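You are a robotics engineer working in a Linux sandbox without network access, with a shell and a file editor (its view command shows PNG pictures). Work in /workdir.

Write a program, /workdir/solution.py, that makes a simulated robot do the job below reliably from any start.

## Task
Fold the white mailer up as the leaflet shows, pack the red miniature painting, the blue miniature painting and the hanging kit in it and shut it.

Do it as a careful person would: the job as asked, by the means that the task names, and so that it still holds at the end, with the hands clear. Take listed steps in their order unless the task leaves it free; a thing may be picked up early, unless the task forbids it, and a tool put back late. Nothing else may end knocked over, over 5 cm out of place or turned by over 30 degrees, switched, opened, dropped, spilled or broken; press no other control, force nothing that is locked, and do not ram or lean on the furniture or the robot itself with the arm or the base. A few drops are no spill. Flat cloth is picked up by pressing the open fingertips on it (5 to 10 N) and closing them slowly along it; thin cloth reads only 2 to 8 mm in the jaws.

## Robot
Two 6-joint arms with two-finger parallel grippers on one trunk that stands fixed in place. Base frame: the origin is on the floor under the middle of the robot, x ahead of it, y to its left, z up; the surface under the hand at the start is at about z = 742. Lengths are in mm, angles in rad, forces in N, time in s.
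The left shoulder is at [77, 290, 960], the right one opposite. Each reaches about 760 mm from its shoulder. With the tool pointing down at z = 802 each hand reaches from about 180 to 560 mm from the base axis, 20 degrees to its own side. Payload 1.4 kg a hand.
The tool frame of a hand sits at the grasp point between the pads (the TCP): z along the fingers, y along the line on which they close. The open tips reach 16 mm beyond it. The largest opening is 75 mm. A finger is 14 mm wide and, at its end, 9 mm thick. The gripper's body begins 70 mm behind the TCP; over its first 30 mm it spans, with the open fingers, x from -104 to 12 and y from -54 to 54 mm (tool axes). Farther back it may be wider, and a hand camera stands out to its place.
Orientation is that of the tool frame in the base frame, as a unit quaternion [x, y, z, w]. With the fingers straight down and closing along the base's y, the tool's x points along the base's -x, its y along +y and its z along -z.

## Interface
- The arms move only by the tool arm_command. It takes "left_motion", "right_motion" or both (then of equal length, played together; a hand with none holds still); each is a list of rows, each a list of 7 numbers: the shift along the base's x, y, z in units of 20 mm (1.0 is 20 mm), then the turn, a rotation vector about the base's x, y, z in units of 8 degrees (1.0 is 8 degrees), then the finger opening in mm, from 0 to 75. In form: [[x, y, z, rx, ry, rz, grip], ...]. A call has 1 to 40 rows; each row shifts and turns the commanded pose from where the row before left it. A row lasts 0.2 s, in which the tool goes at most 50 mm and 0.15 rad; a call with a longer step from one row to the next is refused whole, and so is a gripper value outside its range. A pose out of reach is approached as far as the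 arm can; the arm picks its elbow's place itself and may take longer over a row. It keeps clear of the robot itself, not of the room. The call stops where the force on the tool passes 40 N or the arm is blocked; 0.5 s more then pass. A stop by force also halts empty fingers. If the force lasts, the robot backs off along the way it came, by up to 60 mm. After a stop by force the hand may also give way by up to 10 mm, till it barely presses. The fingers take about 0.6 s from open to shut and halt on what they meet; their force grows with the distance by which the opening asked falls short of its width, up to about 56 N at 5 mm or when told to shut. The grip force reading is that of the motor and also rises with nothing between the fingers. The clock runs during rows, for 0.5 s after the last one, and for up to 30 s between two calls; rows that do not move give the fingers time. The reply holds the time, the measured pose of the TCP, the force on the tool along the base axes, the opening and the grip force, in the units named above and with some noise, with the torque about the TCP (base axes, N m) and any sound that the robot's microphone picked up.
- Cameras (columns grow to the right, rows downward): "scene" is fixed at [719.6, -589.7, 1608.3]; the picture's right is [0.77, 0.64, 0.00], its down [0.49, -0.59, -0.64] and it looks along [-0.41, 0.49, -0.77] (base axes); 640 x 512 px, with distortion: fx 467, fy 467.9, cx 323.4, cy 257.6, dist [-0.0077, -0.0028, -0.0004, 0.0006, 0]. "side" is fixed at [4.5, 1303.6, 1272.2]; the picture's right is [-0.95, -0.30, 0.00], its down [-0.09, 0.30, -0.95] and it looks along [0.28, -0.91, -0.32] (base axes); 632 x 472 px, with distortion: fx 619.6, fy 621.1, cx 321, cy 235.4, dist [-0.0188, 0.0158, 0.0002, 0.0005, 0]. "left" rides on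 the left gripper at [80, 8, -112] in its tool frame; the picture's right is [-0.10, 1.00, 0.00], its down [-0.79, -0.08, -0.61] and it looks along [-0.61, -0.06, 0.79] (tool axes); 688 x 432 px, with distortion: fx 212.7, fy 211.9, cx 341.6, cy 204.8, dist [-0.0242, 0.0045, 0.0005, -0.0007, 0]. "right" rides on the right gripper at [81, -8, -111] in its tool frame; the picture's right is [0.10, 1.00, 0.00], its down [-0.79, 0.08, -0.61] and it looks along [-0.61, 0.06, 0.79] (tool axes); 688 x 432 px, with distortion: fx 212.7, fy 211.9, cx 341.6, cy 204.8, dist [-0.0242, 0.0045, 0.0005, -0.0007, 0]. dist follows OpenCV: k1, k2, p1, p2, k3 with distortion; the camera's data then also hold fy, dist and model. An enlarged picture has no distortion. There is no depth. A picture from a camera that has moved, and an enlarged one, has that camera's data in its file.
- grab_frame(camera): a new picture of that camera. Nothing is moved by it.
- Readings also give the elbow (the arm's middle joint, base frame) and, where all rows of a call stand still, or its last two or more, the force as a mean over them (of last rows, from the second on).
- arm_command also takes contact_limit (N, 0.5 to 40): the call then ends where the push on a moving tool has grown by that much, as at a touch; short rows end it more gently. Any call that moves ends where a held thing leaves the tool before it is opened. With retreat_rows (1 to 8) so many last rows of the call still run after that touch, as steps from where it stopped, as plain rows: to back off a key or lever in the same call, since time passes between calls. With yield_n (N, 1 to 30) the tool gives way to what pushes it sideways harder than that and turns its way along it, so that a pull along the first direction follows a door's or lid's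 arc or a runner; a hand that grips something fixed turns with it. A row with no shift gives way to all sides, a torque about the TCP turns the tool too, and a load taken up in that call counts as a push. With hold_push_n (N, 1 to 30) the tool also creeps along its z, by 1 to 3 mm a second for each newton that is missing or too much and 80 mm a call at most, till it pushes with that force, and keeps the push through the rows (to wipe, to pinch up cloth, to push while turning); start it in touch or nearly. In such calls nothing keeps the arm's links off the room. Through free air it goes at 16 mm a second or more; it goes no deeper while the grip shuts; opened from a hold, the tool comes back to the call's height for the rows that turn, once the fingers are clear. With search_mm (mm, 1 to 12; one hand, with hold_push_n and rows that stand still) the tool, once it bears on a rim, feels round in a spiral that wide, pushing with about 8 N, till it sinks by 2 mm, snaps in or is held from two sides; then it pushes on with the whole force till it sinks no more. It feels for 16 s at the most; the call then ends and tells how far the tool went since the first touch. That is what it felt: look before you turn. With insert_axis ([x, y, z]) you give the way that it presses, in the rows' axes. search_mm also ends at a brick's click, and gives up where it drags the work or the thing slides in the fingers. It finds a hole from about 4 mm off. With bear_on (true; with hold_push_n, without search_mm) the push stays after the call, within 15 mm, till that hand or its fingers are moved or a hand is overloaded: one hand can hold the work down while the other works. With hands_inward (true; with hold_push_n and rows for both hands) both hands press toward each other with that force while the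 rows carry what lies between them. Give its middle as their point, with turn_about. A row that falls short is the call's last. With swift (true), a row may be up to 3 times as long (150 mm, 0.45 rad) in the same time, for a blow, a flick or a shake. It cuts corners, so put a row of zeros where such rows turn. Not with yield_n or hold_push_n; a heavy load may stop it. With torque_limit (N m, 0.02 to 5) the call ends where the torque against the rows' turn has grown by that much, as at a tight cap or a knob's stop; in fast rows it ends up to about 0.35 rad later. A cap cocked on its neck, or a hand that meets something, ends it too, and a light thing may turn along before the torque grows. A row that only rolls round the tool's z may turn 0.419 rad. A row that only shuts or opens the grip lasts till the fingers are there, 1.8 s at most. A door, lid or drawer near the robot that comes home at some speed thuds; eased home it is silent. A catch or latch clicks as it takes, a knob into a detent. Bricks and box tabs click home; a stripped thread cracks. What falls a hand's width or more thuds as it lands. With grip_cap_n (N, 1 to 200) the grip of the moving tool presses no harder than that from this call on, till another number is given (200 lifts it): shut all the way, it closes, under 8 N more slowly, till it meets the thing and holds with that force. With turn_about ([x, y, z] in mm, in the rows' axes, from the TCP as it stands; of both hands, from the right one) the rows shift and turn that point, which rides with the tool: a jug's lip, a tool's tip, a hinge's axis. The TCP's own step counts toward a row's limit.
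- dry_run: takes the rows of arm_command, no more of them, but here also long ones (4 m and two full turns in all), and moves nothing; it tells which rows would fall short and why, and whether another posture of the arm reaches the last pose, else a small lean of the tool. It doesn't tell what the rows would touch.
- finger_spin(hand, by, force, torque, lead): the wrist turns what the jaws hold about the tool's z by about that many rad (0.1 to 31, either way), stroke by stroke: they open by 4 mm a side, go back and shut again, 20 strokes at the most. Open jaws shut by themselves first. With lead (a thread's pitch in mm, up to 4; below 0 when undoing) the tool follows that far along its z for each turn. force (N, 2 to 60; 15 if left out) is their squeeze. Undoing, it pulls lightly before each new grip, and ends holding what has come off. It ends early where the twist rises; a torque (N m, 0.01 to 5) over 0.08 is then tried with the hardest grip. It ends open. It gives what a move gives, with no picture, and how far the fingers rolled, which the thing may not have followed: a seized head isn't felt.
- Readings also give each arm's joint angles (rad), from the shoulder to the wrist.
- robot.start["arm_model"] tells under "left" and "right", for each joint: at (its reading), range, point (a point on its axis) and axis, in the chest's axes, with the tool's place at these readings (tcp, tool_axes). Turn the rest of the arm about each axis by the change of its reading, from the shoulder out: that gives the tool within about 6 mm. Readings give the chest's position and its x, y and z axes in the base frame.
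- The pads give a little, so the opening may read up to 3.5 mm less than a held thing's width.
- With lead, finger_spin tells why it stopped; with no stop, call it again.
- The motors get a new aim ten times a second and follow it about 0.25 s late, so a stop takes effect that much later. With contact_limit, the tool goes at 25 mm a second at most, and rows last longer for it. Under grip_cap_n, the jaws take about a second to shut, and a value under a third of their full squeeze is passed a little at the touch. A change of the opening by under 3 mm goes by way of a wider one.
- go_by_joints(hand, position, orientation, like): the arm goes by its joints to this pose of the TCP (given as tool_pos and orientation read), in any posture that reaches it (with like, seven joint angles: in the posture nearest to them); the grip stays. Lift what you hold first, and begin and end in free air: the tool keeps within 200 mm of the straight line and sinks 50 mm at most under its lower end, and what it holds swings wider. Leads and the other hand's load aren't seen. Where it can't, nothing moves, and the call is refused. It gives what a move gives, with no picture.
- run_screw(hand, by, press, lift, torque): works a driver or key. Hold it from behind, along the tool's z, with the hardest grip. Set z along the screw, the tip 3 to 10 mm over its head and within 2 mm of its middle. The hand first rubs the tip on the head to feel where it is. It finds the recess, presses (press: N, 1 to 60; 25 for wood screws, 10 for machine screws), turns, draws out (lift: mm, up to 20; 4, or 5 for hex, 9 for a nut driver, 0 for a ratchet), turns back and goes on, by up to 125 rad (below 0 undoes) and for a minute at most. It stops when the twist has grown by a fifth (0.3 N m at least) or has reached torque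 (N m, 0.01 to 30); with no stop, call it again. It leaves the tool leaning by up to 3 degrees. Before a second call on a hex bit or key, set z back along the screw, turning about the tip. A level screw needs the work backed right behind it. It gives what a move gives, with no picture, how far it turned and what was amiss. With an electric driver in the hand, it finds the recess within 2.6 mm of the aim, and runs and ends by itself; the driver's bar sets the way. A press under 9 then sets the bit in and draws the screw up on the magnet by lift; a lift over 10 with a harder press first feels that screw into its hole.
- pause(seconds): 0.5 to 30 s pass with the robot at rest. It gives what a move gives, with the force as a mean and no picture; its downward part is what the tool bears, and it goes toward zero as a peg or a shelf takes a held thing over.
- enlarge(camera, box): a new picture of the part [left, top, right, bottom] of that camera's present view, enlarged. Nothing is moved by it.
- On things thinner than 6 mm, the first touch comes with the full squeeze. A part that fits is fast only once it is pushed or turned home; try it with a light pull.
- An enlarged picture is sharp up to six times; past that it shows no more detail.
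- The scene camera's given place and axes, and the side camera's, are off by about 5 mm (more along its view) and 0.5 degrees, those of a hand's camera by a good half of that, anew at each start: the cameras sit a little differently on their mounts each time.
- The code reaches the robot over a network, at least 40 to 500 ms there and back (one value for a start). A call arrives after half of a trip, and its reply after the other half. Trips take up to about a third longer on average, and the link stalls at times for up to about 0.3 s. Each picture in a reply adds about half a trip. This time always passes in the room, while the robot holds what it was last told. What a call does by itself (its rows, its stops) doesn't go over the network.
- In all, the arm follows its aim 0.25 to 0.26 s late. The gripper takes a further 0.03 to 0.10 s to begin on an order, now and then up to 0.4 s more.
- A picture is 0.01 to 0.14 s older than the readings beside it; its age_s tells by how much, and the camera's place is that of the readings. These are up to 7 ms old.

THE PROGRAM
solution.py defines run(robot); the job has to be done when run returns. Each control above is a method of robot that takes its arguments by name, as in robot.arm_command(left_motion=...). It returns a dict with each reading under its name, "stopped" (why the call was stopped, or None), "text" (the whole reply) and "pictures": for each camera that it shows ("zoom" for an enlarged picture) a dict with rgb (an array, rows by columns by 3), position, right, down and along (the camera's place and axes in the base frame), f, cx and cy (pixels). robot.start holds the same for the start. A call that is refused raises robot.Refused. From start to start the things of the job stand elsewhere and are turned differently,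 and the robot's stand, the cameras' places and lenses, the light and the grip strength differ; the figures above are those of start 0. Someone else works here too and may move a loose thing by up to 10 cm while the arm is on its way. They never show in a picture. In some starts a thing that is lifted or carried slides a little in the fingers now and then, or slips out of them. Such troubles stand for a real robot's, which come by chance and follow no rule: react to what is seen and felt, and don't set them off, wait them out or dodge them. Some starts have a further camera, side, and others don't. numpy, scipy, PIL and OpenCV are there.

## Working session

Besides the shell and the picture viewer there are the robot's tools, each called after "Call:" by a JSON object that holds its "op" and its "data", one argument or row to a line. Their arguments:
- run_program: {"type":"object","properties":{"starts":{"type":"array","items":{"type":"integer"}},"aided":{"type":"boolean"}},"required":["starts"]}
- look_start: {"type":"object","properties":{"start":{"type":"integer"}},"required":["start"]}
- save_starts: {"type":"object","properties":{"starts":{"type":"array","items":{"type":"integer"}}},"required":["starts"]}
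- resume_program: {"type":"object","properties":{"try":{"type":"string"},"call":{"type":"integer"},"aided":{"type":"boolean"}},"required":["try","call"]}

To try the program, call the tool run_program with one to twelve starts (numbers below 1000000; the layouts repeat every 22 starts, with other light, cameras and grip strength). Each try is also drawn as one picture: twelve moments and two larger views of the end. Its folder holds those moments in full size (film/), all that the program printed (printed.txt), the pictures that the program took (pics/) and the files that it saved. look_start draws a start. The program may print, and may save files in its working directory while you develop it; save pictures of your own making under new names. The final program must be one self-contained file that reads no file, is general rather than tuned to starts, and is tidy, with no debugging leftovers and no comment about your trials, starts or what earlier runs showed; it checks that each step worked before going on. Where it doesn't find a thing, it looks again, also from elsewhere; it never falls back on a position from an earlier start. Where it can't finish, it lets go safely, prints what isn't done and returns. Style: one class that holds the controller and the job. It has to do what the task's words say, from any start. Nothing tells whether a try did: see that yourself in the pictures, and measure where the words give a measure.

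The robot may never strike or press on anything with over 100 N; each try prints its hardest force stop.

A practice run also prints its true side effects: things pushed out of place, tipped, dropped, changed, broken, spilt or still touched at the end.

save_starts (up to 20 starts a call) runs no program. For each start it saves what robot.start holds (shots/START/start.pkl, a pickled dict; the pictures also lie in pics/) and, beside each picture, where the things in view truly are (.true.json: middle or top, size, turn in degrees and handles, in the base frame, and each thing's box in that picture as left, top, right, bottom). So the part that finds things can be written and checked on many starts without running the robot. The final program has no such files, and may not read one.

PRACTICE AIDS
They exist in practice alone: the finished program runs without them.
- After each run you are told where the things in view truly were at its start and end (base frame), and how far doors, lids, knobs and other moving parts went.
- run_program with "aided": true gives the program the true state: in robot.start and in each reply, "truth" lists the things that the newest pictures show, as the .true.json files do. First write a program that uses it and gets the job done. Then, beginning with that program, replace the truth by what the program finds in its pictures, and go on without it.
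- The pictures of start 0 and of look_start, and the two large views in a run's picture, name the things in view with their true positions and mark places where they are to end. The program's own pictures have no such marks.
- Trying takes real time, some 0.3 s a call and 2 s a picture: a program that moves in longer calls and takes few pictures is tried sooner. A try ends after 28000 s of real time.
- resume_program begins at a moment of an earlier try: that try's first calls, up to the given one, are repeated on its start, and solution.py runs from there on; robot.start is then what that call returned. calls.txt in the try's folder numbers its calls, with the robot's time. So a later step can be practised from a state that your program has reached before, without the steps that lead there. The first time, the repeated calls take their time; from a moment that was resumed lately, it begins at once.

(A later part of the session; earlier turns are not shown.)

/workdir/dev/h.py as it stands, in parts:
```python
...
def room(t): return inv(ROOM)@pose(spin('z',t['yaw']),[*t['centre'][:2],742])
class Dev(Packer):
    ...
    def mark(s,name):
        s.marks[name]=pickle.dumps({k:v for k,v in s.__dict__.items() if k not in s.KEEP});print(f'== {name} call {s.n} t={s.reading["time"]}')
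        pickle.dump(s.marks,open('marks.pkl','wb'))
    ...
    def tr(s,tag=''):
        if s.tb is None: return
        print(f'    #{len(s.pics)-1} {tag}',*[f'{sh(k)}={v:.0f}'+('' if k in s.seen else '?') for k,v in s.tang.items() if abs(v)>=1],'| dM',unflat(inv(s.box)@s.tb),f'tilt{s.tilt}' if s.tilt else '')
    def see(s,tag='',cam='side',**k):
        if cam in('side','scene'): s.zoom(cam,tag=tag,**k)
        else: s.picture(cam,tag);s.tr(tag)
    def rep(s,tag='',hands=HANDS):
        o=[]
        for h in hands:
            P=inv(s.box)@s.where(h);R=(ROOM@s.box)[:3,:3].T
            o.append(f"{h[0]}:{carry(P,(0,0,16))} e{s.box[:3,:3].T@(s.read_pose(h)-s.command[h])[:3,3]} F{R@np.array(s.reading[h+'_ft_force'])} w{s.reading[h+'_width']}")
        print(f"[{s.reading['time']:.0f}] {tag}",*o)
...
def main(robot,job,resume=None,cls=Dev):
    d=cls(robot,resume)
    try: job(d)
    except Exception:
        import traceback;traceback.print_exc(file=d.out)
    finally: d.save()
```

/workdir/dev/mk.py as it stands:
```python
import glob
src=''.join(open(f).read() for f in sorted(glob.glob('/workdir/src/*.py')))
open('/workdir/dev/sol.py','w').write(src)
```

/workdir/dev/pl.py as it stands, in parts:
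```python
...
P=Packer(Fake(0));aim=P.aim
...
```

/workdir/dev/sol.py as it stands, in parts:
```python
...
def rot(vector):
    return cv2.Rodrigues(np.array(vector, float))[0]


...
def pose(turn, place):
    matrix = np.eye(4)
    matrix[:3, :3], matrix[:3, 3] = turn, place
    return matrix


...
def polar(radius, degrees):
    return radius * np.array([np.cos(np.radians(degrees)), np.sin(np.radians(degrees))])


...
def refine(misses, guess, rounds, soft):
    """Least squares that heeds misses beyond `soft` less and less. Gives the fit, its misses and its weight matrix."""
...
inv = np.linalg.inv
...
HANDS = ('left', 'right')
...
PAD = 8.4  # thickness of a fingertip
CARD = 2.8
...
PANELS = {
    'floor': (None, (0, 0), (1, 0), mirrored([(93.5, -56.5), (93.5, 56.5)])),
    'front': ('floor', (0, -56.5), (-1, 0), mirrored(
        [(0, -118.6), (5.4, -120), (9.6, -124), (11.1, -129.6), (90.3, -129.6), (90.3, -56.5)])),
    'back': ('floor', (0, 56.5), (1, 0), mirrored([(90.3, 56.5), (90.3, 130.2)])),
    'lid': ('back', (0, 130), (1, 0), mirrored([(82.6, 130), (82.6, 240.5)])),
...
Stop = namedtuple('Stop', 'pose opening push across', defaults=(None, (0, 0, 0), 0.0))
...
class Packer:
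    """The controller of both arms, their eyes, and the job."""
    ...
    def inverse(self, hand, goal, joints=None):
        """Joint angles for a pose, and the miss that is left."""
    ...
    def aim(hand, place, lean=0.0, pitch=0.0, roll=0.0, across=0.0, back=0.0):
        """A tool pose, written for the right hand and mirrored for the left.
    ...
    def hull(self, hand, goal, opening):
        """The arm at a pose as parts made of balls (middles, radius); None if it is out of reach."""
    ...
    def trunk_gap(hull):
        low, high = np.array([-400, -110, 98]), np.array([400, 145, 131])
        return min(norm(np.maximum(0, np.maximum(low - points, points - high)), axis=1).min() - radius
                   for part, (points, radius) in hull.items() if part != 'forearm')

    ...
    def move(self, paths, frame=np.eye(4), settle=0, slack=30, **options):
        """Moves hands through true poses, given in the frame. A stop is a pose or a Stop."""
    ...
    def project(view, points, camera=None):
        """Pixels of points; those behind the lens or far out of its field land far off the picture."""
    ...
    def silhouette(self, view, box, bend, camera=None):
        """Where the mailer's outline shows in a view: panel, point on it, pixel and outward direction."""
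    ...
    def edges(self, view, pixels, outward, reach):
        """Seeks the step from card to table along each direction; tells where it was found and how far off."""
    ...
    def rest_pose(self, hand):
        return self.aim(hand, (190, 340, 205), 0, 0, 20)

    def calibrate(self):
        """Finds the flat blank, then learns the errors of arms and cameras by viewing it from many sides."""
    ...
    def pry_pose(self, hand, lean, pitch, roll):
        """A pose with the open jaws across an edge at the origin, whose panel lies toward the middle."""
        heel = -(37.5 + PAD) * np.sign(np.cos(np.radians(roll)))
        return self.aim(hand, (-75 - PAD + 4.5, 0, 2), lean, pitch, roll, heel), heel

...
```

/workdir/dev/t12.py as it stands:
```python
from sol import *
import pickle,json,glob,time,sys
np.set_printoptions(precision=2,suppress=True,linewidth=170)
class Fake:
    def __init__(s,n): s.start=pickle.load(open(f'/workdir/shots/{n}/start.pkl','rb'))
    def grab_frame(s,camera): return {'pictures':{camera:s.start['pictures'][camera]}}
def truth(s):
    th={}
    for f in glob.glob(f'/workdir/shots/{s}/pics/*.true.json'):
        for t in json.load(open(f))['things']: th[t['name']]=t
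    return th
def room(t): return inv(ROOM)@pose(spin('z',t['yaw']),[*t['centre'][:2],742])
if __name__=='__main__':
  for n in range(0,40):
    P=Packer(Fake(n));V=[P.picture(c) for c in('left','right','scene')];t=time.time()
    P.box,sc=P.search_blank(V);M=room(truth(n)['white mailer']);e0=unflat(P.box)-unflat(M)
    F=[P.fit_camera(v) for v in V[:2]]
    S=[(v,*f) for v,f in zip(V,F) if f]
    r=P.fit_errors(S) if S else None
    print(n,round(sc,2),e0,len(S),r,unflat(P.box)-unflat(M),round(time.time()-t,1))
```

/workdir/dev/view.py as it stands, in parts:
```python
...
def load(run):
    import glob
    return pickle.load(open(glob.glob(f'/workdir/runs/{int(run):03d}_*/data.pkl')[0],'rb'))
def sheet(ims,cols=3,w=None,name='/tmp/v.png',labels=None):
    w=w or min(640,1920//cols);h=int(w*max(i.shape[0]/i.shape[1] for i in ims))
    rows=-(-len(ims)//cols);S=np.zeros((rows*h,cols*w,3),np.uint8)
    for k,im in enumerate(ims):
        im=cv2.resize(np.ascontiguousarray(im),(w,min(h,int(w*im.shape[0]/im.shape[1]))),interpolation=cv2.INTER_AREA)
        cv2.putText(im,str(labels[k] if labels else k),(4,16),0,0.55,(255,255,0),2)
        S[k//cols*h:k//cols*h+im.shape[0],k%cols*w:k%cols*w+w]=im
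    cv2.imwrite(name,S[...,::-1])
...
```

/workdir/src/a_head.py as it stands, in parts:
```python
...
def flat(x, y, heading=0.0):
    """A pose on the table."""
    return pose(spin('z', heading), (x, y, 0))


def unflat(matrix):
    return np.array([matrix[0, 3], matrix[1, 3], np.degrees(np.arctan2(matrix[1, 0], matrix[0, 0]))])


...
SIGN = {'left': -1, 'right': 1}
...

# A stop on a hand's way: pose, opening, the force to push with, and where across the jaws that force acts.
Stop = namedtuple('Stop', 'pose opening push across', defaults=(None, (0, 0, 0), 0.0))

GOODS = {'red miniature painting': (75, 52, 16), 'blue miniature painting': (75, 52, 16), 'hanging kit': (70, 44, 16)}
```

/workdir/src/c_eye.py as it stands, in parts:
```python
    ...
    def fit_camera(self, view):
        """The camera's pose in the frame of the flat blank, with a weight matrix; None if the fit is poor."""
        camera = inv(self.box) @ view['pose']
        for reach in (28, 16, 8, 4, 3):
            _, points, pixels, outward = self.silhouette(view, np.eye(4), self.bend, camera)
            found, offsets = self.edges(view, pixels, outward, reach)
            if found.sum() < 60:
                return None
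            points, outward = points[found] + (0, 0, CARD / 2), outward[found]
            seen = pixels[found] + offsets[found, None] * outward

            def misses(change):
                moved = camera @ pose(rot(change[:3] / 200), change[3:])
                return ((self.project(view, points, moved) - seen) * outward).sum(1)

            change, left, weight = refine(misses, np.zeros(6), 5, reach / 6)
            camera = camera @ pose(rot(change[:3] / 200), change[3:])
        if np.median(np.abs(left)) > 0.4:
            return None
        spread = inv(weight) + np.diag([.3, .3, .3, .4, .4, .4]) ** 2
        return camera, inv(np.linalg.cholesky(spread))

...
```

View /workdir/runs/003_start18/leaf.png

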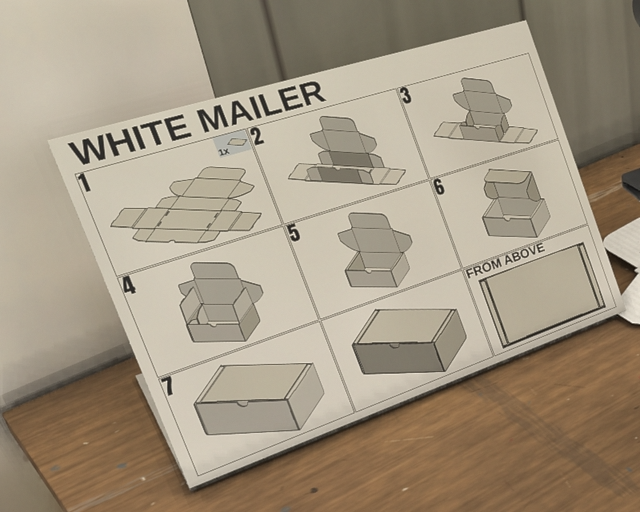

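```bash
cd /workdir/dev; python3 - <<'E'
from t12 import *
from view import sheet,load
D=load(32);P=Packer(Fake(18))
print(D['pics'][18]['tang'])
from collections import defaultdict
for v in D['pics'][3:19]:
    if v['camera'] not in HANDS:continue
    v['colour']=v['rgb'].astype(np.float32);P.box=v['box']
    camera=inv(P.box)@v['pose']
    for reach in (28,16,8,4,3):
        names,points,pixels,outward=P.silhouette(v,np.eye(4),P.bend,camera)
        found,offsets=P.edges(v,pixels,outward,reach)
        use=found&np.array([not any(w in n for w in('wing','lid','flap')) for n in names])
        pts,out=points[use]+(0,0,1.4),outward[use];seen=pixels[use]+offsets[use,None]*out
        def misses(c):
            return ((P.project(v,pts,camera@pose(rot(c[:3]/200),c[3:]))-seen)*out).sum(1)
        c,left,w=refine(misses,np.zeros(6),5,reach/6);camera=camera@pose(rot(c[:3]/200),c[3:])
    names,points,pixels,outward=P.silhouette(v,np.eye(4),P.bend,camera);found,off=P.edges(v,pixels,outward,10)
    from h import sh
    print(v['camera'][0],use.sum(),round(np.median(abs(left)),2),*[f"{sh(n)}:{np.median(off[found&(names==n)]):.1f}" for n in PANELS if (found&(names==n)).sum()>4])
E
```

```text
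{'right front ear': 0.4, 'left inner': 0.0, 'left top': -0.0, 'front': 0.2, 'right outer': -0.0, 'left outer': 0.0, 'left front ear': 0.3, 'right top': 0.0, 'right inner': 0.1, 'left back ear': 0.5, 'right back ear': 0.3, 'left wing': -1.0, 'back': -0.0}
l 207 0.13 F:-0.1 L:3.0 T:5.5 lfe:-0.2 lbe:-0.2 lo:-0.0 li:0.1 lw:0.2 rfe:-0.0 rbe:-0.1 ro:0.1 ri:0.2 rw:2.4
r 195 0.13 F:-0.2 T:5.0 lfe:-0.0 lbe:-0.0 lo:0.0 li:0.1 rfe:-0.1 rbe:-0.1 ro:-0.1 ri:0.1 rw:-0.4
l 195 0.1 F:-0.0 L:5.0 T:7.5 lfe:-0.1 lbe:-0.1 lo:-0.2 lw:-0.8 rfe:0.0 rbe:0.0 ro:0.1 ri:0.1 rw:2.4
r 202 0.1 F:-0.0 L:3.5 T:5.6 lfe:0.1 lbe:-0.1 lo:0.1 li:0.0 lw:0.3 rfe:-0.1 rbe:-0.1 ro:-0.3 rw:-1.3
l 153 0.11 L:4.3 T:4.7 lbe:0.0 lo:-0.1 lw:-0.5 rfe:0.0 rbe:-0.0 ro:-0.1 ri:0.1 rw:2.4
r 154 0.11 L:3.9 T:4.5 lfe:0.1 lbe:-0.0 lo:-0.2 li:0.1 lw:0.3 rbe:-0.0 ro:-0.2 ri:0.1 rw:-0.7
l 181 0.13 F:-0.0 T:4.3 lfe:-0.0 lbe:-0.0 lo:-0.2 li:-0.1 lw:-0.5 rbe:0.1 ro:-0.2 ri:0.0 rw:1.6
r 146 0.15 F:-0.1 L:6.1 T:5.3 lbe:0.2 lo:-0.2 li:-0.1 lw:1.0 rfe:-0.1 ro:-0.0 ri:0.0 rw:3.2
l 224 0.15 F:0.1 L:5.8 T:4.6 lfe:0.1 lbe:0.0 lo:-0.3 li:-0.2 lw:-0.1 rfe:0.0 rbe:0.4 ro:-0.2 ri:-0.1 rw:3.1
r 174 0.15 F:-0.1 T:6.7 lbe:0.2 lo:-0.2 li:-0.1 lw:2.3 rfe:0.0 rbe:0.5 ro:-0.2 ri:-0.1
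l 232 0.16 F:0.1 L:5.4 T:4.2 lfe:-0.2 lo:-0.2 li:-0.1 rfe:-0.1 rbe:0.3 ro:-0.1 ri:-0.0 rw:2.6
r 223 0.11 F:0.0 L:3.0 T:5.1 lfe:-0.0 lbe:0.1 lo:-0.1 li:-0.1 lw:0.6 rfe:0.0 ro:-0.1 ri:-0.1
l 152 0.09 F:-0.0 lfe:-0.0 lbe:-0.3 lo:-0.2 li:0.1 rfe:0.1 rbe:0.0 rw:1.8
r 161 0.19 F:0.0 L:6.3 T:6.8 lfe:-0.4 lbe:0.2 lw:1.1 rfe:-0.3 rbe:-1.1 ro:-0.2 ri:0.0
l 195 0.07 F:0.0 lfe:-0.0 lbe:0.2 lo:-0.1 li:-0.0 rfe:-0.0 rbe:0.1 rw:0.7
r 187 0.1 F:0.1 lfe:-0.0 li:-0.1 lw:0.4 rfe:-0.0 rbe:0.0 ro:-0.1 ri:-0.1
```

```bash
cd /workdir/dev; python3 - <<'E'
from t12 import *
from view import sheet,load
D=load(32)
sheet([D['pics'][8]['rgb'],Fake(18).start['pictures']['side']['rgb']],2,800)
E
```

```text
(no output)
```

View /tmp/v.png

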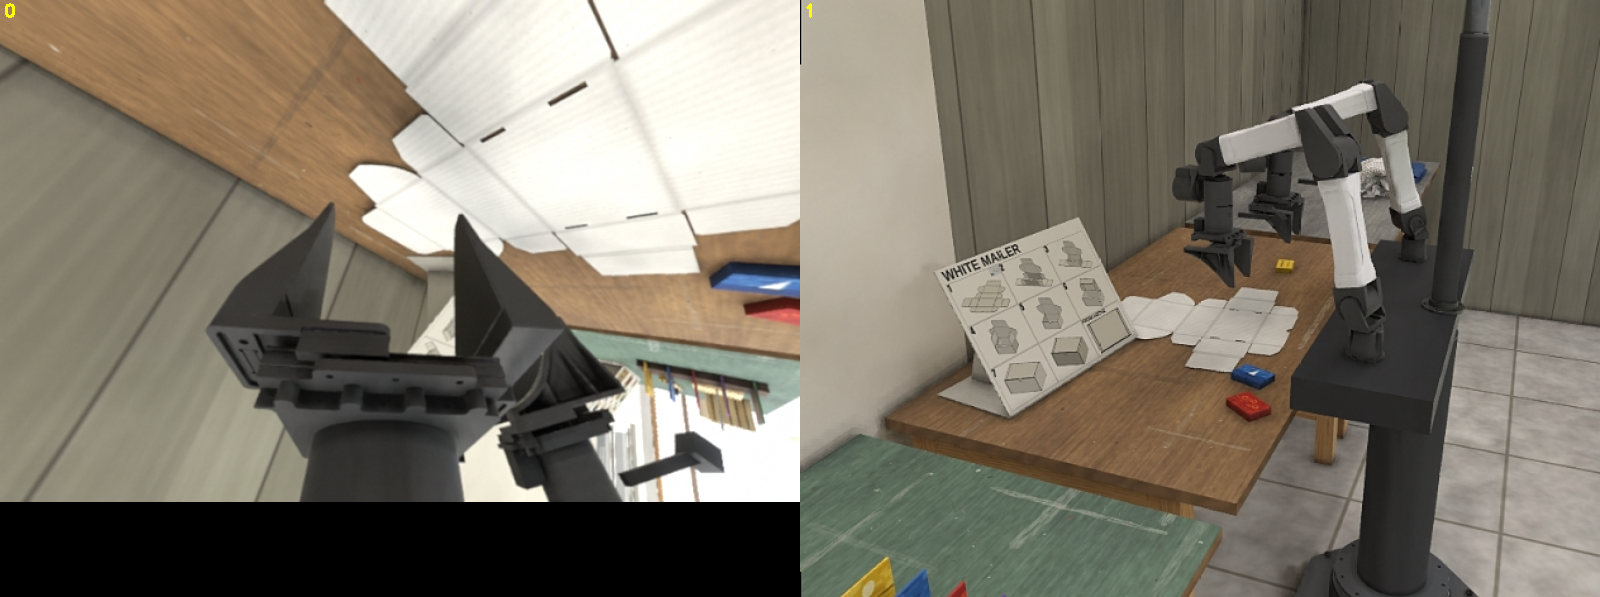

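```bash
cd /workdir && python3 - <<'E'
import re
s=open('src/c_eye.py').read()
s=s.replace("""            _, points, pixels, outward = self.silhouette(view, np.eye(4), self.bend, camera)
            found, offsets = self.edges(view, pixels, outward, reach)
""","""            names, points, pixels, outward = self.silhouette(view, np.eye(4), self.bend, camera)
            found, offsets = self.edges(view, pixels, outward, reach)
            found &= ~np.isin(names, LID_PANELS)
""")
open('src/c_eye.py','w').write(s)
s=open('src/a_head.py').read()
s=s.replace("""
# A stop on""","""LID_PANELS = ['lid', 'flap', 'left wing', 'right wing']

# A stop on""")
open('src/a_head.py','w').write(s)
E
cd dev; python3 mk.py; cat > t15.py <<'E'
from pl import *
LAY=[unflat(room(truth(n)['white mailer'])) for n in range(22)]
def mar(h,G,w=75):
    H=P.hull(h,G,w)
    if H is None:return -99,None
    q=P.inverse(h,G)[0];rg=P.chain[h]['range']
    return min(P.trunk_gap(H)-18,np.degrees(np.minimum(q-rg[:,0],rg[:,1]-q).min()-.06)*3,min(p[:,2].min()-r for k,(p,r) in H.items() if k!='fingers')),H
if __name__=='__main__':
  for n,L in enumerate(LAY):
    M=flat(*L);out=[]
    for top in (44,38,32):
        best=max((min(mar(h,M@flat(0,-129.6,-90*SIGN[h])@P.pry_pose(h,l,p,r)[0])[0] for l in(2,-top)),h,r,p) for h in HANDS for r in(0,180) for p in(-30,-15,0,15,30))
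        out.append(f'{best[0]:.0f} {best[1][0]} r{best[2]} p{best[3]}')
    best=max((min(mar(h,M@flat(0,-56.5,-90*SIGN[h])@aim(h,(x,0,z),l,p,r,37.5*np.cos(np.radians(r))))[0] for x,z,l in((85,7,30),(40,45,20),(-40,45,0))),h,r,p) for h in HANDS for r in(0,180) for p in(-30,-15,0,15,30))
    th=truth(n)
    print(n,L.round(),out,'stroke',f'{best[0]:.0f} {best[1][0]} r{best[2]} p{best[3]}',*[unflat(room(th[k]))[:2].round().astype(int) for k in GOODS])
E
python3 t15.py
```

```text
0 [ 20. 410. -65.] ['55 r r180 p-15', '61 r r180 p-15', '66 r r180 p-15'] stroke 43 l r0 p15 [-303  297] [-187  364] [393 272]
1 [-16. 373. -11.] ['46 r r180 p-30', '50 r r180 p-15', '50 r r180 p-15'] stroke 4 l r0 p-30 [-446  353] [-308  550] [234 497]
2 [ 37. 421.  39.] ['55 l r180 p-15', '61 l r180 p-15', '66 l r180 p-15'] stroke 48 r r0 p-15 [-449  351] [-265  391] [292 412]
3 [122. 451.  98.] ['55 r r0 p15', '61 r r0 p15', '66 r r0 p15'] stroke 73 r r0 p0 [-376  491] [-279  365] [240 276]
4 [  7. 469.   1.] ['-99 r r180 p30', '10 l r180 p-30', '53 l r180 p-30'] stroke 69 r r180 p-15 [-238  316] [-93 259] [373 468]
5 [175. 412.  73.] ['55 r r0 p15', '61 r r0 p15', '66 r r0 p15'] stroke 73 r r0 p0 [-268  326] [-276  497] [471 364]
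6 [ 86. 425.   3.] ['14 r r0 p-30', '52 l r180 p-30', '55 r r180 p-30'] stroke 43 r r180 p0 [-335  455] [-282  335] [191 248]
7 [ 31. 417. -56.] ['58 r r180 p0', '65 r r180 p0', '68 r r180 p0'] stroke 42 l r180 p15 [-403  297] [-242  377] [261 242]
8 [-11. 463. -49.] ['55 r r180 p-15', '61 r r180 p-15', '66 r r180 p-15'] stroke 62 r r180 p-15 [-188  361] [-344  414] [268 412]
9 [ 39. 394.  -8.] ['47 r r180 p-30', '52 r r180 p-30', '66 r r180 p-15'] stroke 18 r r180 p0 [-309  301] [-248  515] [480 322]
10 [-164.  415.  -41.] ['47 r r180 p-30', '52 r r180 p-30', '55 r r180 p-30'] stroke 48 l r0 p-15 [-385  348] [-307  232] [131 310]
11 [-12. 418. -14.] ['47 r r180 p-30', '52 r r180 p-30', '66 r r180 p-15'] stroke 40 r r180 p-15 [-312  507] [-193  572] [290 402]
12 [ 36. 367. 144.] ['58 r r0 p0', '65 r r0 p0', '71 r r0 p0'] stroke 59 r r0 p30 [-253  363] [-287  252] [293 329]
13 [ 42. 454. -50.] ['55 r r180 p-15', '61 r r180 p-15', '66 r r180 p-15'] stroke 65 r r180 p-15 [-194  376] [-354  357] [231 377]
14 [-118.  402.   82.] ['58 l r180 p0', '65 l r180 p0', '71 l r180 p0'] stroke 53 r r0 p30 [-322  232] [-458  287] [ 91 536]
15 [ 68. 415.  22.] ['47 l r180 p-30', '52 l r180 p-30', '66 l r180 p-15'] stroke 41 r r0 p-15 [-156  463] [-258  424] [463 485]
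16 [ 49. 402. -45.] ['55 r r180 p-15', '65 r r180 p0', '71 r r180 p0'] stroke 33 l r0 p-15 [-318  449] [-251  315] [348 384]
17 [-80. 456.  61.] ['58 l r180 p0', '65 l r180 p0', '67 l r180 p0'] stroke 69 l r180 p-15 [-419  352] [-361  466] [335 458]
18 [ -9. 413.   5.] ['47 l r180 p-30', '52 l r180 p-30', '55 r r180 p-30'] stroke 36 l r180 p0 [-377  258] [-258  290] [422 423]
19 [ 56. 489. -34.] ['47 r r180 p-30', '54 r r180 p-15', '66 r r180 p-15'] stroke 69 r r180 p-15 [-184  448] [-294  528] [381 430]
20 [ 53. 463. -29.] ['47 r r180 p-30', '61 r r180 p-15', '66 r r180 p-15'] stroke 69 r r180 p-15 [-219  303] [-378  277] [371 255]
21 [ 56. 391.  14.] ['47 l r180 p-30', '52 l r180 p-30', '66 l r180 p-15'] stroke 19 r r0 p-15 [-245  299] [-195  521] [405 399]
```

```bash
cd /workdir && cat > src/e_fold.py <<'E'

    # ------------------------------------------------------------ folding

    @staticmethod
    def sided(hand, x, y, heading=0.0):
        """A frame on the table, written for the right hand and mirrored for the left."""
        return flat(SIGN[hand] * x, y, SIGN[hand] * heading)

    def press(self, hand, goal, frame, push, opening=None, across=0.0):
        """Comes down on a pose from just above it, then builds up a downward push without sliding."""
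        self.move({hand: (pose(np.eye(3), (0, 0, 12)) @ goal, opening)}, frame, settle=2)
        self.move({hand: [pose(np.eye(3), (0, 0, -6)) @ goal] * 3}, frame, step=7)
        self.move({hand: Stop(goal, None, (0, 0, -push), across)}, frame, step=8)

    def hold(self, hand, place, lean=0.0, pitch=0.0, roll=0.0, push=10):
        """Presses shut fingertips on the mailer's floor."""
        self.press(hand, self.aim(hand, (*place, 4), lean, pitch, roll, PAD * np.sign(lean)), self.box, push, 0)

    @staticmethod
    def on_side(outer, rolled, along, off):
        """(x, z) of a point on the right side's inner wall, `off` from its outer face."""
        whole = outer + rolled
        return (np.array([93.5, CARD / 2]) + polar(73, outer) + polar(6.5, outer + rolled / 2)
                + polar(along, whole) + polar(off, whole - 90))

    def finger(self, hand, place, push, lean, pitch, roll, opening):
        """A stop with the outer finger's inner edge at (x, z), pushing with a force in that plane."""
        across = opening / 2 * np.sign(np.cos(np.radians(roll)))
        return Stop(self.aim(hand, (place[0], 0, place[1]), lean, pitch, roll, across), opening,
                    (SIGN[hand] * push[0], 0, push[1]), across)

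    def behind(self, hand, angle, radius, normal, axial, *stance):
        """A stop with a finger behind a panel whose crease is the frame's y axis."""
        place = polar(radius, angle) + polar(CARD / 2, angle - 90) + (0, CARD / 2)
        return self.finger(hand, place, polar(normal, angle + 90) - polar(axial, angle), *stance)
E
cd dev; python3 mk.py; cd ..; cat > solution.py <<'E'
import sys; sys.path.insert(0,'/workdir/dev')
from h import *
def run(robot): main(robot,job)
def job(d):
    d.calibrate();d.tr();d.mark('cal')
    h='right';A=d.aim;p=-8;r=180
    d.move({'left':d.rest_pose('left'),'right':d.rest_pose('right')})
    fr=d.box@flat(45,-56.5,-90)
    d.move({'left':(A('left',(60,5,60),35,0,0),0)},d.box)
    d.hold('left',(55,5),35,0,0,20);d.rep('hold')
    d.move({h:d.finger(h,(81,50),(0,0),0,p,r,75)},fr)
    d.move({h:d.finger(h,(81,10),(0,0),0,p,r,75)},fr,settle=2);d.rep('above',[h]);d.mark('above')
    d.move({h:d.finger(h,(81,-5),(0,0),-2,p,r,75)},fr,step=5);d.rep('down',[h]);d.see('down')
    d.move({h:d.finger(h,(73,-3),(-4,0),0,p,r,75)},fr,step=8);d.rep('load',[h])
    d.move({h:d.finger(h,(73,8),(-4,0),2,p,r,75)},fr,step=2);d.rep('lift',[h]);d.see('lift')
    d.move({h:d.behind(h,30,72,2,3,10,p,r,75)},fr,step=8);d.rep('30',[h]);d.see('30')
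    d.move({h:[d.behind(h,45,62,3,1,28,p,r,75),d.behind(h,70,55,4.5,1,20,p,r,60)]},fr,step=12);d.rep('70',[h]);d.see('70')
    d.move({h:[d.behind(h,95,55,5.5,2,10,p,r,40),d.behind(h,125,55,7,2,0,p,r,30)]},fr,step=12);d.rep('125',[h]);d.see('125');d.mark('125')
    d.move({h:[d.behind(h,90,55,2,0,10,p,r,40),d.behind(h,55,55,0,0,20,p,r,60)]},fr,step=15);d.rep('back',[h]);d.see('back');d.mark('back')
E
```

```text
(no output)
```

Call:
{"op": "run_program", "data": {
  "starts": [18],
  "aided": true
}}

```text
start 18: the program ran to its end; ended at 72 s after 53 calls; force stops 0; side effects: art mailer is still touched; picture: runs/033_start18/film.png
truly, at the start (base frame, mm): white mailer middle [413.0, 9.0, 744.0], turned -85.0 degrees; red miniature painting middle [258.0, 377.0, 750.0], turned 145.0 degrees; white mailer inside top [417.0, 9.0, 745.0], turned -85.0 degrees; blue miniature painting middle [290.0, 258.0, 750.0], turned 162.0 degrees; hanging kit middle [423.0, -422.0, 750.0], turned -80.0 degrees; white mailer right front ear middle [333.0, -114.0, 744.0], turned to 0.4 degrees (shut 90.0, open 0.0); white mailer left inner wall middle [394.0, 217.0, 744.0], turned to 0.0 degrees (shut 90.0, open 0.0); white mailer left wall top middle [398.0, 178.0, 744.0], turned to -0.0 degrees (shut 90.0, open 0.0); white mailer front wall middle [321.0, 1.0, 744.0], turned to 0.2 degrees (shut 90.0, open 0.0); white mailer left outer wall middle [402.0, 139.0, 744.0], turned to 0.0 degrees (shut 90.0, open 0.0); white mailer right outer wall middle [425.0, -120.0, 744.0], turned to -0.0 degrees (shut 90.0, open 0.0); white mailer left front ear middle [312.0, 115.0, 744.0], turned to 0.3 degrees (shut 90.0, open 0.0); white mailer right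 wall top middle [429.0, -160.0, 744.0], turned to 0.0 degrees (shut 90.0, open 0.0); white mailer right inner wall middle [433.0, -199.0, 744.0], turned to 0.1 degrees (shut 90.0, open 0.0); white mailer left back ear middle [494.0, 132.0, 744.0], turned to 0.5 degrees (shut 90.0, open 0.0); white mailer right back ear middle [515.0, -97.0, 744.0], turned to 0.3 degrees (shut 90.0, open 0.0)
truly, at the end (base frame, mm): white mailer middle [414.0, 9.0, 743.0], turned -85.0 degrees; red miniature painting middle [258.0, 377.0, 750.0], turned 145.0 degrees; white mailer inside top [418.0, 10.0, 745.0], turned -85.0 degrees; blue miniature painting middle [290.0, 258.0, 750.0], turned 162.0 degrees; hanging kit middle [423.0, -422.0, 750.0], turned -80.0 degrees; white mailer left outer wall middle [402.0, 139.0, 744.0], turned to 0.0 degrees (shut 90.0, open 0.0); white mailer front wall middle [321.0, 1.0, 743.0], turned to 0.0 degrees (shut 90.0, open 0.0); white mailer right front ear middle [333.0, -114.0, 744.0], turned to 0.3 degrees (shut 90.0, open 0.0); white mailer left back ear middle [494.0, 132.0, 744.0], turned to 0.5 degrees (shut 90.0, open 0.0); white mailer back wall middle [506.0, 18.0, 743.0], turned to 0.0 degrees (shut 90.0, open 0.0); white mailer left wall top middle [398.0, 178.0, 744.0], turned to -0.0 degrees (shut 90.0, open 0.0); white mailer left front ear middle [312.0, 116.0, 744.0], turned to 0.3 degrees (shut 90.0, open 0.0); white mailer right outer wall middle [425.0, -120.0, 743.0], turned to -0.0 degrees (shut 90.0, open 0.0); white mailer right wall top middle [429.0, -160.0, 744.0], turned to 0.0 degrees (shut 90.0, open 0.0); white mailer left inner wall middle [394.0, 217.0, 744.0], turned to 0.0 degrees (shut 90.0, open 0.0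); white mailer right back ear middle [515.0, -97.0, 744.0], turned to 0.3 degrees (shut 90.0, open 0.0)
truly, parts that move: white mailer right front ear turns from 90 (shut) to 0 (open) degrees: 0.4 at the start, 0.3 to 0.4 on the way, 0.3 at the end; white mailer left inner wall turns from 90 (shut) to 0 (open) degrees: 0 at the start, 0 to 0 on the way, 0 at the end; white mailer left wall top turns from 90 (shut) to 0 (open) degrees: -0 at the start, -0 to -0 on the way, -0 at the end; white mailer front wall turns from 90 (shut) to 0 (open) degrees: 0.2 at the start, 0 to 0.2 on the way, 0 at the end; white mailer left outer wall turns from 90 (shut) to 0 (open) degrees: 0 at the start, 0 to 0 on the way, 0 at the end; white mailer right outer wall turns from 90 (shut) to 0 (open) degrees: -0 at the start, -0 to -0 on the way, -0 at the end; white mailer left front ear turns from 90 (shut) to 0 (open) degrees: 0.3 at the start, 0.3 to 0.3 on the way, 0.3 at the end; white mailer right wall top turns from 90 (shut) to 0 (open) degrees: 0 at the start, 0 to 0 on the way, 0 at the end
```

```bash
cd /workdir; ./v 19: 3 420
```

```text
/workdir/runs/033_start18
   calibrated 18 [2.4 1.1 3.6 2.8 1.5 2.5 2.  2.4 1.6 2.6 2.8 2.3 3.8 2.1 2.5 2.  2.2 2.5] [ 0.1 -0.   0.  -0.   0.1  0.1] [-0.  -0.3  0.2  0.  -0.   0. ] [-22.6 407.6   7.3]
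    #18  lw=-1? | dM [14.2  3.6 -2.3] 
== cal call 30 t=39.0
[52] hold l:[-52.    4.5  -0.7] e[51.1 36.1 57.2] F[ 1.7  0.1 17.8] w0.0 r:[203.8 -94.6 203.2] e[-0.1 -0.2 -3.2] F[-0.3  0.7  0.7] w75.0
[57] above r:[  45.8 -100.5    8.5] e[-0.3 -1.5  1.3] F[ 1.7 -1.9 -1.3] w75.0
== above call 39 t=57.2
[58] down r:[ 45.7 -99.7   3. ] e[ 1.  -0.7  9.9] F[ 3.1 -5.   7.2] w74.9
    #19 down L=4? | dM [14.3  4.6 -2.3] 
[61] load r:[ 41.6 -76.2   5. ] e[  4.1 -16.3   1.2] F[-0.4 -1.1  4.1] w74.9
[63] lift r:[ 37.1 -63.6  15.7] e[ 0.9  0.1 -4.5] F[-1.1  1.9 -1.5] w74.9
    #20 lift L=4? | dM [14.3  4.6 -2.3] 
[65] 30 r:[ 38.6 -58.7  52.1] e[ 0.1 -0.6 -3.6] F[-1.   2.7 -0.9] w74.9
    #21 30 L=4? | dM [14.3  4.6 -2.3] 
[67] 70 r:[ 39.4 -17.6  82.7] e[ 1.6 -0.6  1.1] F[ 2.  -2.8  0.5] w59.9
    #22 70 L=4? | dM [14.3  4.6 -2.3] 
[69] 125 r:[43.3 21.2 42.7] e[0.8 1.5 2.1] F[ 2.4 -4.4  1. ] w29.9
    #23 125 L=4? | dM [14.3  4.6 -2.3] 
== 125 call 51 t=69.1
[71] back r:[ 45.6 -60.8  55.7] e[ 0.7  0.5 -2.7] F[-1.   2.5 -2.2] w60.2
    #24 back L=4? | dM [14.3  4.6 -2.3] 
== back call 53 t=71.4
```

View /tmp/v.png

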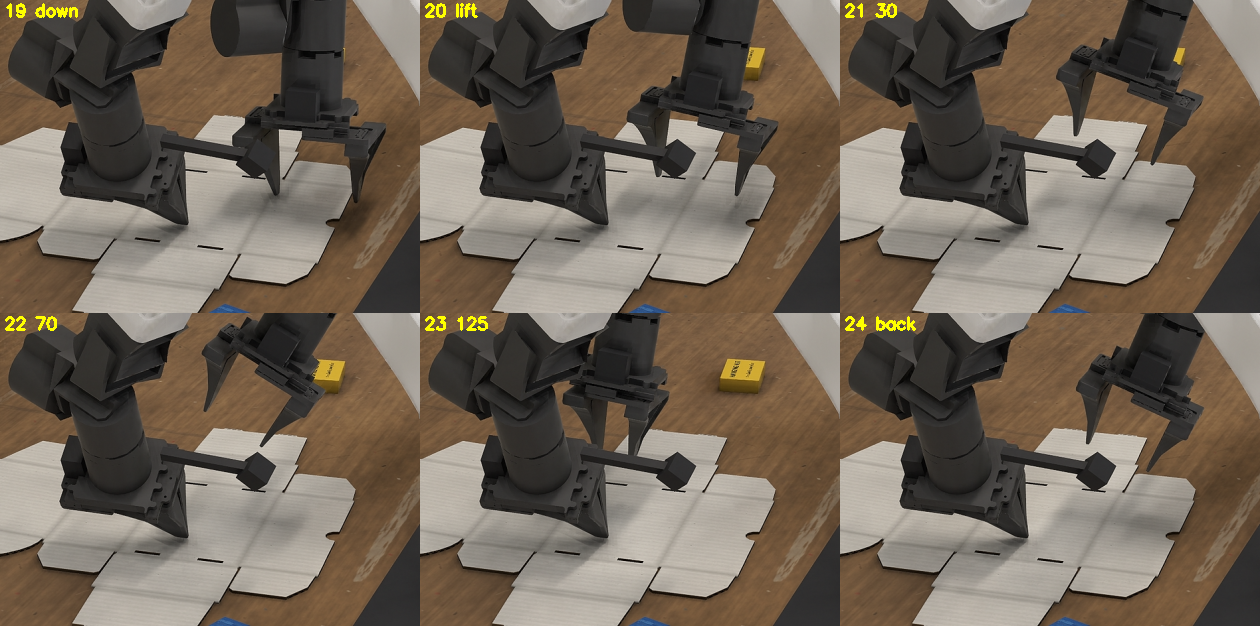

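```bash
cd /workdir; cat > solution.py <<'E'
import sys; sys.path.insert(0,'/workdir/dev')
from h import *
def run(robot): main(robot,job,(33,'above'))
def job(d):
    h='right';A=d.aim;p=-8;r=180
    fr=d.box@flat(45,-56.5,-90)
    d.move({h:d.finger(h,(81,10),(0,0),6,p,r,75)},fr,settle=1);d.rep('above',[h])
    d.move({h:d.finger(h,(81,-5),(0,0),6,p,r,75)},fr,step=5);d.rep('down',[h]);d.see('down',size=250,X=(45,-100,20))
    d.move({h:d.finger(h,(73,-3),(-4,0),5,p,r,75)},fr,step=8);d.rep('load',[h])
    d.move({h:d.finger(h,(73,8),(-4,0),5,p,r,75)},fr,step=2);d.rep('lift',[h]);d.see('lift',size=250,X=(45,-100,20))
    d.move({h:d.behind(h,30,72,2,3,10,p,r,75)},fr,step=8);d.rep('30',[h]);d.see('30')
    d.move({h:[d.behind(h,45,62,3,1,28,p,r,75),d.behind(h,70,55,4.5,1,20,p,r,60)]},fr,step=12);d.rep('70',[h]);d.see('70')
    d.move({h:[d.behind(h,95,55,5.5,2,10,p,r,40),d.behind(h,125,55,7,2,0,p,r,30)]},fr,step=12);d.rep('125',[h]);d.see('125');d.mark('125')
    d.move({h:[d.behind(h,90,55,2,0,10,p,r,40),d.behind(h,55,55,0,0,20,p,r,60)]},fr,step=15);d.rep('back',[h]);d.see('back');d.mark('back')
E
```

```text
(no output)
```

Call:
{"op": "resume_program", "data": {
  "try": "033_start18",
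  "call": 39,
  "aided": true
}}

```text
start 18: the program ran to its end; ended at 72 s after 15 calls; force stops 0; side effects: art mailer is still touched; picture: runs/034_start18/film.png
truly, at the start (base frame, mm): white mailer middle [413.0, 9.0, 744.0], turned -85.0 degrees; red miniature painting middle [258.0, 377.0, 750.0], turned 145.0 degrees; white mailer inside top [417.0, 9.0, 745.0], turned -85.0 degrees; blue miniature painting middle [290.0, 258.0, 750.0], turned 162.0 degrees; hanging kit middle [423.0, -422.0, 750.0], turned -80.0 degrees; white mailer right front ear middle [333.0, -114.0, 744.0], turned to 0.4 degrees (shut 90.0, open 0.0); white mailer left inner wall middle [394.0, 217.0, 744.0], turned to 0.0 degrees (shut 90.0, open 0.0); white mailer left wall top middle [398.0, 178.0, 744.0], turned to -0.0 degrees (shut 90.0, open 0.0); white mailer front wall middle [321.0, 1.0, 744.0], turned to 0.2 degrees (shut 90.0, open 0.0); white mailer left outer wall middle [402.0, 139.0, 744.0], turned to 0.0 degrees (shut 90.0, open 0.0); white mailer right outer wall middle [425.0, -120.0, 744.0], turned to -0.0 degrees (shut 90.0, open 0.0); white mailer left front ear middle [312.0, 115.0, 744.0], turned to 0.3 degrees (shut 90.0, open 0.0); white mailer right wall top middle [429.0, -160.0, 744.0], turned to 0.0 degrees (shut 90.0, open 0.0); white mailer right inner wall middle [433.0, -199.0, 744.0], turned to 0.1 degrees (shut 90.0, open 0.0); white mailer left back ear middle [494.0, 132.0, 744.0], turned to 0.5 degrees (shut 90.0, open 0.0); white mailer right back ear middle [515.0, -97.0, 744.0], turned to 0.3 degrees (shut 90.0, open 0.0)
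truly, at the end (base frame, mm): white mailer middle [413.0, 10.0, 743.0], turned -85.0 degrees; red miniature painting middle [258.0, 377.0, 750.0], turned 145.0 degrees; white mailer inside top [417.0, 10.0, 745.0], turned -85.0 degrees; blue miniature painting middle [290.0, 258.0, 750.0], turned 162.0 degrees; hanging kit middle [423.0, -422.0, 750.0], turned -80.0 degrees; white mailer left outer wall middle [401.0, 139.0, 743.0], turned to 0.0 degrees (shut 90.0, open 0.0); white mailer front wall middle [321.0, 1.0, 744.0], turned to 1.1 degrees (shut 90.0, open 0.0); white mailer right front ear middle [333.0, -114.0, 744.0], turned to 0.3 degrees (shut 90.0, open 0.0); white mailer back wall middle [506.0, 18.0, 743.0], turned to 0.0 degrees (shut 90.0, open 0.0); white mailer left back ear middle [494.0, 133.0, 744.0], turned to 0.5 degrees (shut 90.0, open 0.0); white mailer left wall top middle [398.0, 179.0, 744.0], turned to -0.0 degrees (shut 90.0, open 0.0); white mailer left front ear middle [312.0, 116.0, 744.0], turned to 0.3 degrees (shut 90.0, open 0.0); white mailer right outer wall middle [425.0, -120.0, 744.0], turned to 0.0 degrees (shut 90.0, open 0.0); white mailer right wall top middle [429.0, -160.0, 744.0], turned to 0.0 degrees (shut 90.0, open 0.0); white mailer left inner wall middle [394.0, 218.0, 744.0], turned to 0.0 degrees (shut 90.0, open 0.0); white mailer left lid wing middle [586.0, 135.0, 746.0], turned to -1.0 degrees (shut 90.0, open 0.0)
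truly, parts that move: white mailer right front ear turns from 90 (shut) to 0 (open) degrees: 0.4 at the start, 0.3 to 0.4 on the way, 0.3 at the end; white mailer left inner wall turns from 90 (shut) to 0 (open) degrees: 0 at the start, 0 to 0 on the way, 0 at the end; white mailer left wall top turns from 90 (shut) to 0 (open) degrees: -0 at the start, -0 to -0 on the way, -0 at the end; white mailer front wall turns from 90 (shut) to 0 (open) degrees: 0.2 at the start, 0 to 1.1 on the way, 1.1 at the end; white mailer left outer wall turns from 90 (shut) to 0 (open) degrees: 0 at the start, 0 to 0 on the way, 0 at the end; white mailer right outer wall turns from 90 (shut) to 0 (open) degrees: -0 at the start, -0 to -0 on the way, 0 at the end; white mailer left front ear turns from 90 (shut) to 0 (open) degrees: 0.3 at the start, 0.3 to 0.3 on the way, 0.3 at the end; white mailer right wall top turns from 90 (shut) to 0 (open) degrees: 0 at the start, 0 to 0 on the way, 0 at the end
```

```bash
cd /workdir; ./v all 3 420
```

```text
/workdir/runs/034_start18
resumed above 39 [np.float64(0.4), np.float64(0.3)]
[58] above r:[  45.7 -100.7   14.6] e[ 0.9 -0.4 -1.6] F[-1.4  3.4 -1.4] w75.0
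[59] down r:[  44.8 -101.     4.4] e[-1.3  1.   7.2] F[ 2.2 -0.6  4.6] w75.0
    #0 down L=4? | dM [14.2  3.6 -2.3] 
[61] load r:[ 45.6 -89.8   4.1] e[  7.7 -27.1  -4.3] F[ 1.  -4.7  1.8] w75.0
[64] lift r:[ 42.3 -81.4  10.6] e[  7.1 -19.4 -13.6] F[ 0.7 -1.1 -3.7] w75.0
    #1 lift F=1 lw=-1 L=4? | dM [14.2  3.6 -2.3] 
[65] 30 r:[ 38.4 -58.2  53.6] e[-0.1 -0.1 -2.1] F[-2.8  6.4 -2.9] w75.0
    #2 30 F=1 lw=-1? L=4? | dM [14.2  3.6 -2.3] 
[68] 70 r:[ 40.  -18.6  81.8] e[ 2.2 -1.5  0.3] F[ 2.1 -3.7  0.2] w60.0
    #3 70 F=1 lw=-1? L=4? | dM [14.2  3.6 -2.3] 
[69] 125 r:[44.8 19.6 42.3] e[ 2.2 -0.2  1.8] F[ 4.3 -8.   0.6] w29.9
    #4 125 F=1 lw=-1? L=4? | dM [14.2  3.6 -2.3] 
== 125 call 52 t=69.4
[72] back r:[ 45.7 -62.4  55.6] e[ 0.8 -1.  -2.7] F[-2.6  2.7 -0.6] w60.1
    #5 back F=1 lw=-1 L=4? | dM [13.2  3.7 -2.3] 
== back call 54 t=71.7
```

View /tmp/v.png

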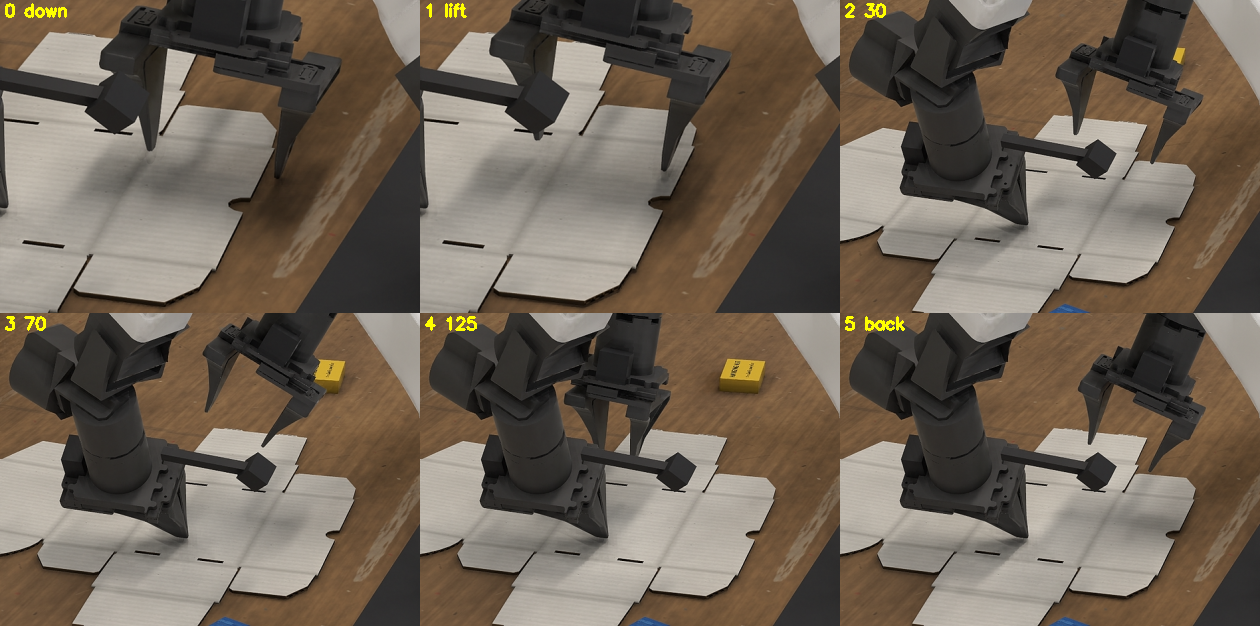

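```bash
cd /workdir; cat > solution.py <<'E'
import sys; sys.path.insert(0,'/workdir/dev')
from h import *
def run(robot): main(robot,job,(33,'above'))
def job(d):
    h='right';A=d.aim;r=180
    fr=d.box@flat(45,-56.5,-90)
    for lean,p,f,w,st in ((2,0,4,75,2),(2,0,8,75,2),(2,0,8,75,8),(-3,0,5,0,2),(0,0,5,0,2),(6,0,8,75,2),(12,0,5,75,2)):
        o=PAD if w==0 else 0;k=dict(size=120,X=(45,-125,10))
        print('---',lean,p,f,w,st)
        d.move({h:d.finger(h,(84+o,30),(0,0),lean,p,r,w)},fr)
        d.move({h:d.finger(h,(81+o,10),(0,0),lean,p,r,w)},fr,settle=2)
        d.move({h:d.finger(h,(81+o,-5),(0,0),lean,p,r,w)},fr,step=5);d.rep('down',[h])
        d.move({h:d.finger(h,(73+o,-4),(-f,0),lean,p,r,w)},fr,step=8);d.rep('load',[h])
        d.move({h:d.finger(h,(73+o,1),(-f,0),lean,p,r,w)},fr,step=st);d.rep('1',[h]);d.see('1',**k)
        d.move({h:d.finger(h,(72+o,12),(-f,0),lean,p,r,w)},fr,step=st);d.rep('12',[h]);d.see('12',**k)
        d.move({h:d.finger(h,(84+o,15),(0,0),lean,p,r,w)},fr)
E
```

```text
(no output)
```

Call:
{"op": "resume_program", "data": {
  "try": "033_start18",
  "call": 39,
  "aided": true
}}

```text
start 18: the program ran to its end; ended at 138 s after 74 calls; force stops 0; side effects: art mailer is still touched; picture: runs/035_start18/film.png
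truly, at the start (base frame, mm): white mailer middle [413.0, 9.0, 744.0], turned -85.0 degrees; red miniature painting middle [258.0, 377.0, 750.0], turned 145.0 degrees; white mailer inside top [417.0, 9.0, 745.0], turned -85.0 degrees; blue miniature painting middle [290.0, 258.0, 750.0], turned 162.0 degrees; hanging kit middle [423.0, -422.0, 750.0], turned -80.0 degrees; white mailer right front ear middle [333.0, -114.0, 744.0], turned to 0.4 degrees (shut 90.0, open 0.0); white mailer left inner wall middle [394.0, 217.0, 744.0], turned to 0.0 degrees (shut 90.0, open 0.0); white mailer left wall top middle [398.0, 178.0, 744.0], turned to -0.0 degrees (shut 90.0, open 0.0); white mailer front wall middle [321.0, 1.0, 744.0], turned to 0.2 degrees (shut 90.0, open 0.0); white mailer left outer wall middle [402.0, 139.0, 744.0], turned to 0.0 degrees (shut 90.0, open 0.0); white mailer right outer wall middle [425.0, -120.0, 744.0], turned to -0.0 degrees (shut 90.0, open 0.0); white mailer left front ear middle [312.0, 115.0, 744.0], turned to 0.3 degrees (shut 90.0, open 0.0); white mailer right wall top middle [429.0, -160.0, 744.0], turned to 0.0 degrees (shut 90.0, open 0.0); white mailer right inner wall middle [433.0, -199.0, 744.0], turned to 0.1 degrees (shut 90.0, open 0.0); white mailer left back ear middle [494.0, 132.0, 744.0], turned to 0.5 degrees (shut 90.0, open 0.0); white mailer right back ear middle [515.0, -97.0, 744.0], turned to 0.3 degrees (shut 90.0, open 0.0)
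truly, at the end (base frame, mm): white mailer middle [417.0, 11.0, 743.0], turned -83.0 degrees; red miniature painting middle [258.0, 377.0, 750.0], turned 145.0 degrees; white mailer inside top [421.0, 11.0, 745.0], turned -83.0 degrees; blue miniature painting middle [290.0, 258.0, 750.0], turned 162.0 degrees; hanging kit middle [423.0, -422.0, 750.0], turned -80.0 degrees; white mailer front wall middle [325.0, -1.0, 743.0], turned to 0.0 degrees (shut 90.0, open 0.0); white mailer left outer wall middle [402.0, 140.0, 744.0], turned to 0.0 degrees (shut 90.0, open 0.0); white mailer right front ear middle [340.0, -115.0, 744.0], turned to 0.3 degrees (shut 90.0, open 0.0); white mailer left back ear middle [494.0, 136.0, 744.0], turned to 0.5 degrees (shut 90.0, open 0.0); white mailer back wall middle [510.0, 22.0, 744.0], turned to 0.8 degrees (shut 90.0, open 0.0); white mailer left wall top middle [397.0, 179.0, 744.0], turned to -0.1 degrees (shut 90.0, open 0.0); white mailer left front ear middle [313.0, 114.0, 744.0], turned to 0.3 degrees (shut 90.0, open 0.0); white mailer right outer wall middle [433.0, -118.0, 744.0], turned to 0.2 degrees (shut 90.0, open 0.0); white mailer left inner wall middle [392.0, 218.0, 744.0], turned to 0.0 degrees (shut 90.0, open 0.0); white mailer right wall top middle [438.0, -158.0, 744.0], turned to -0.0 degrees (shut 90.0, open 0.0); white mailer left lid wing middle [587.0, 141.0, 746.0], turned to -0.7 degrees (shut 90.0, open 0.0)
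truly, parts that move: white mailer right front ear turns from 90 (shut) to 0 (open) degrees: 0.4 at the start, 0.3 to 0.4 on the way, 0.3 at the end; white mailer left inner wall turns from 90 (shut) to 0 (open) degrees: 0 at the start, 0 to 0 on the way, 0 at the end; white mailer left wall top turns from 90 (shut) to 0 (open) degrees: -0 at the start, -0.1 to -0 on the way, -0.1 at the end; white mailer front wall turns from 90 (shut) to 0 (open) degrees: 0.2 at the start, 0 to 8.5 on the way, 0 at the end; white mailer left outer wall turns from 90 (shut) to 0 (open) degrees: 0 at the start, 0 to 0.1 on the way, 0 at the end; white mailer right outer wall turns from 90 (shut) to 0 (open) degrees: -0 at the start, -0 to 0.2 on the way, 0.2 at the end; white mailer left front ear turns from 90 (shut) to 0 (open) degrees: 0.3 at the start, 0.3 to 0.3 on the way, 0.3 at the end; white mailer right wall top turns from 90 (shut) to 0 (open) degrees: 0 at the start, 0 to 0 on the way, -0 at the end
```

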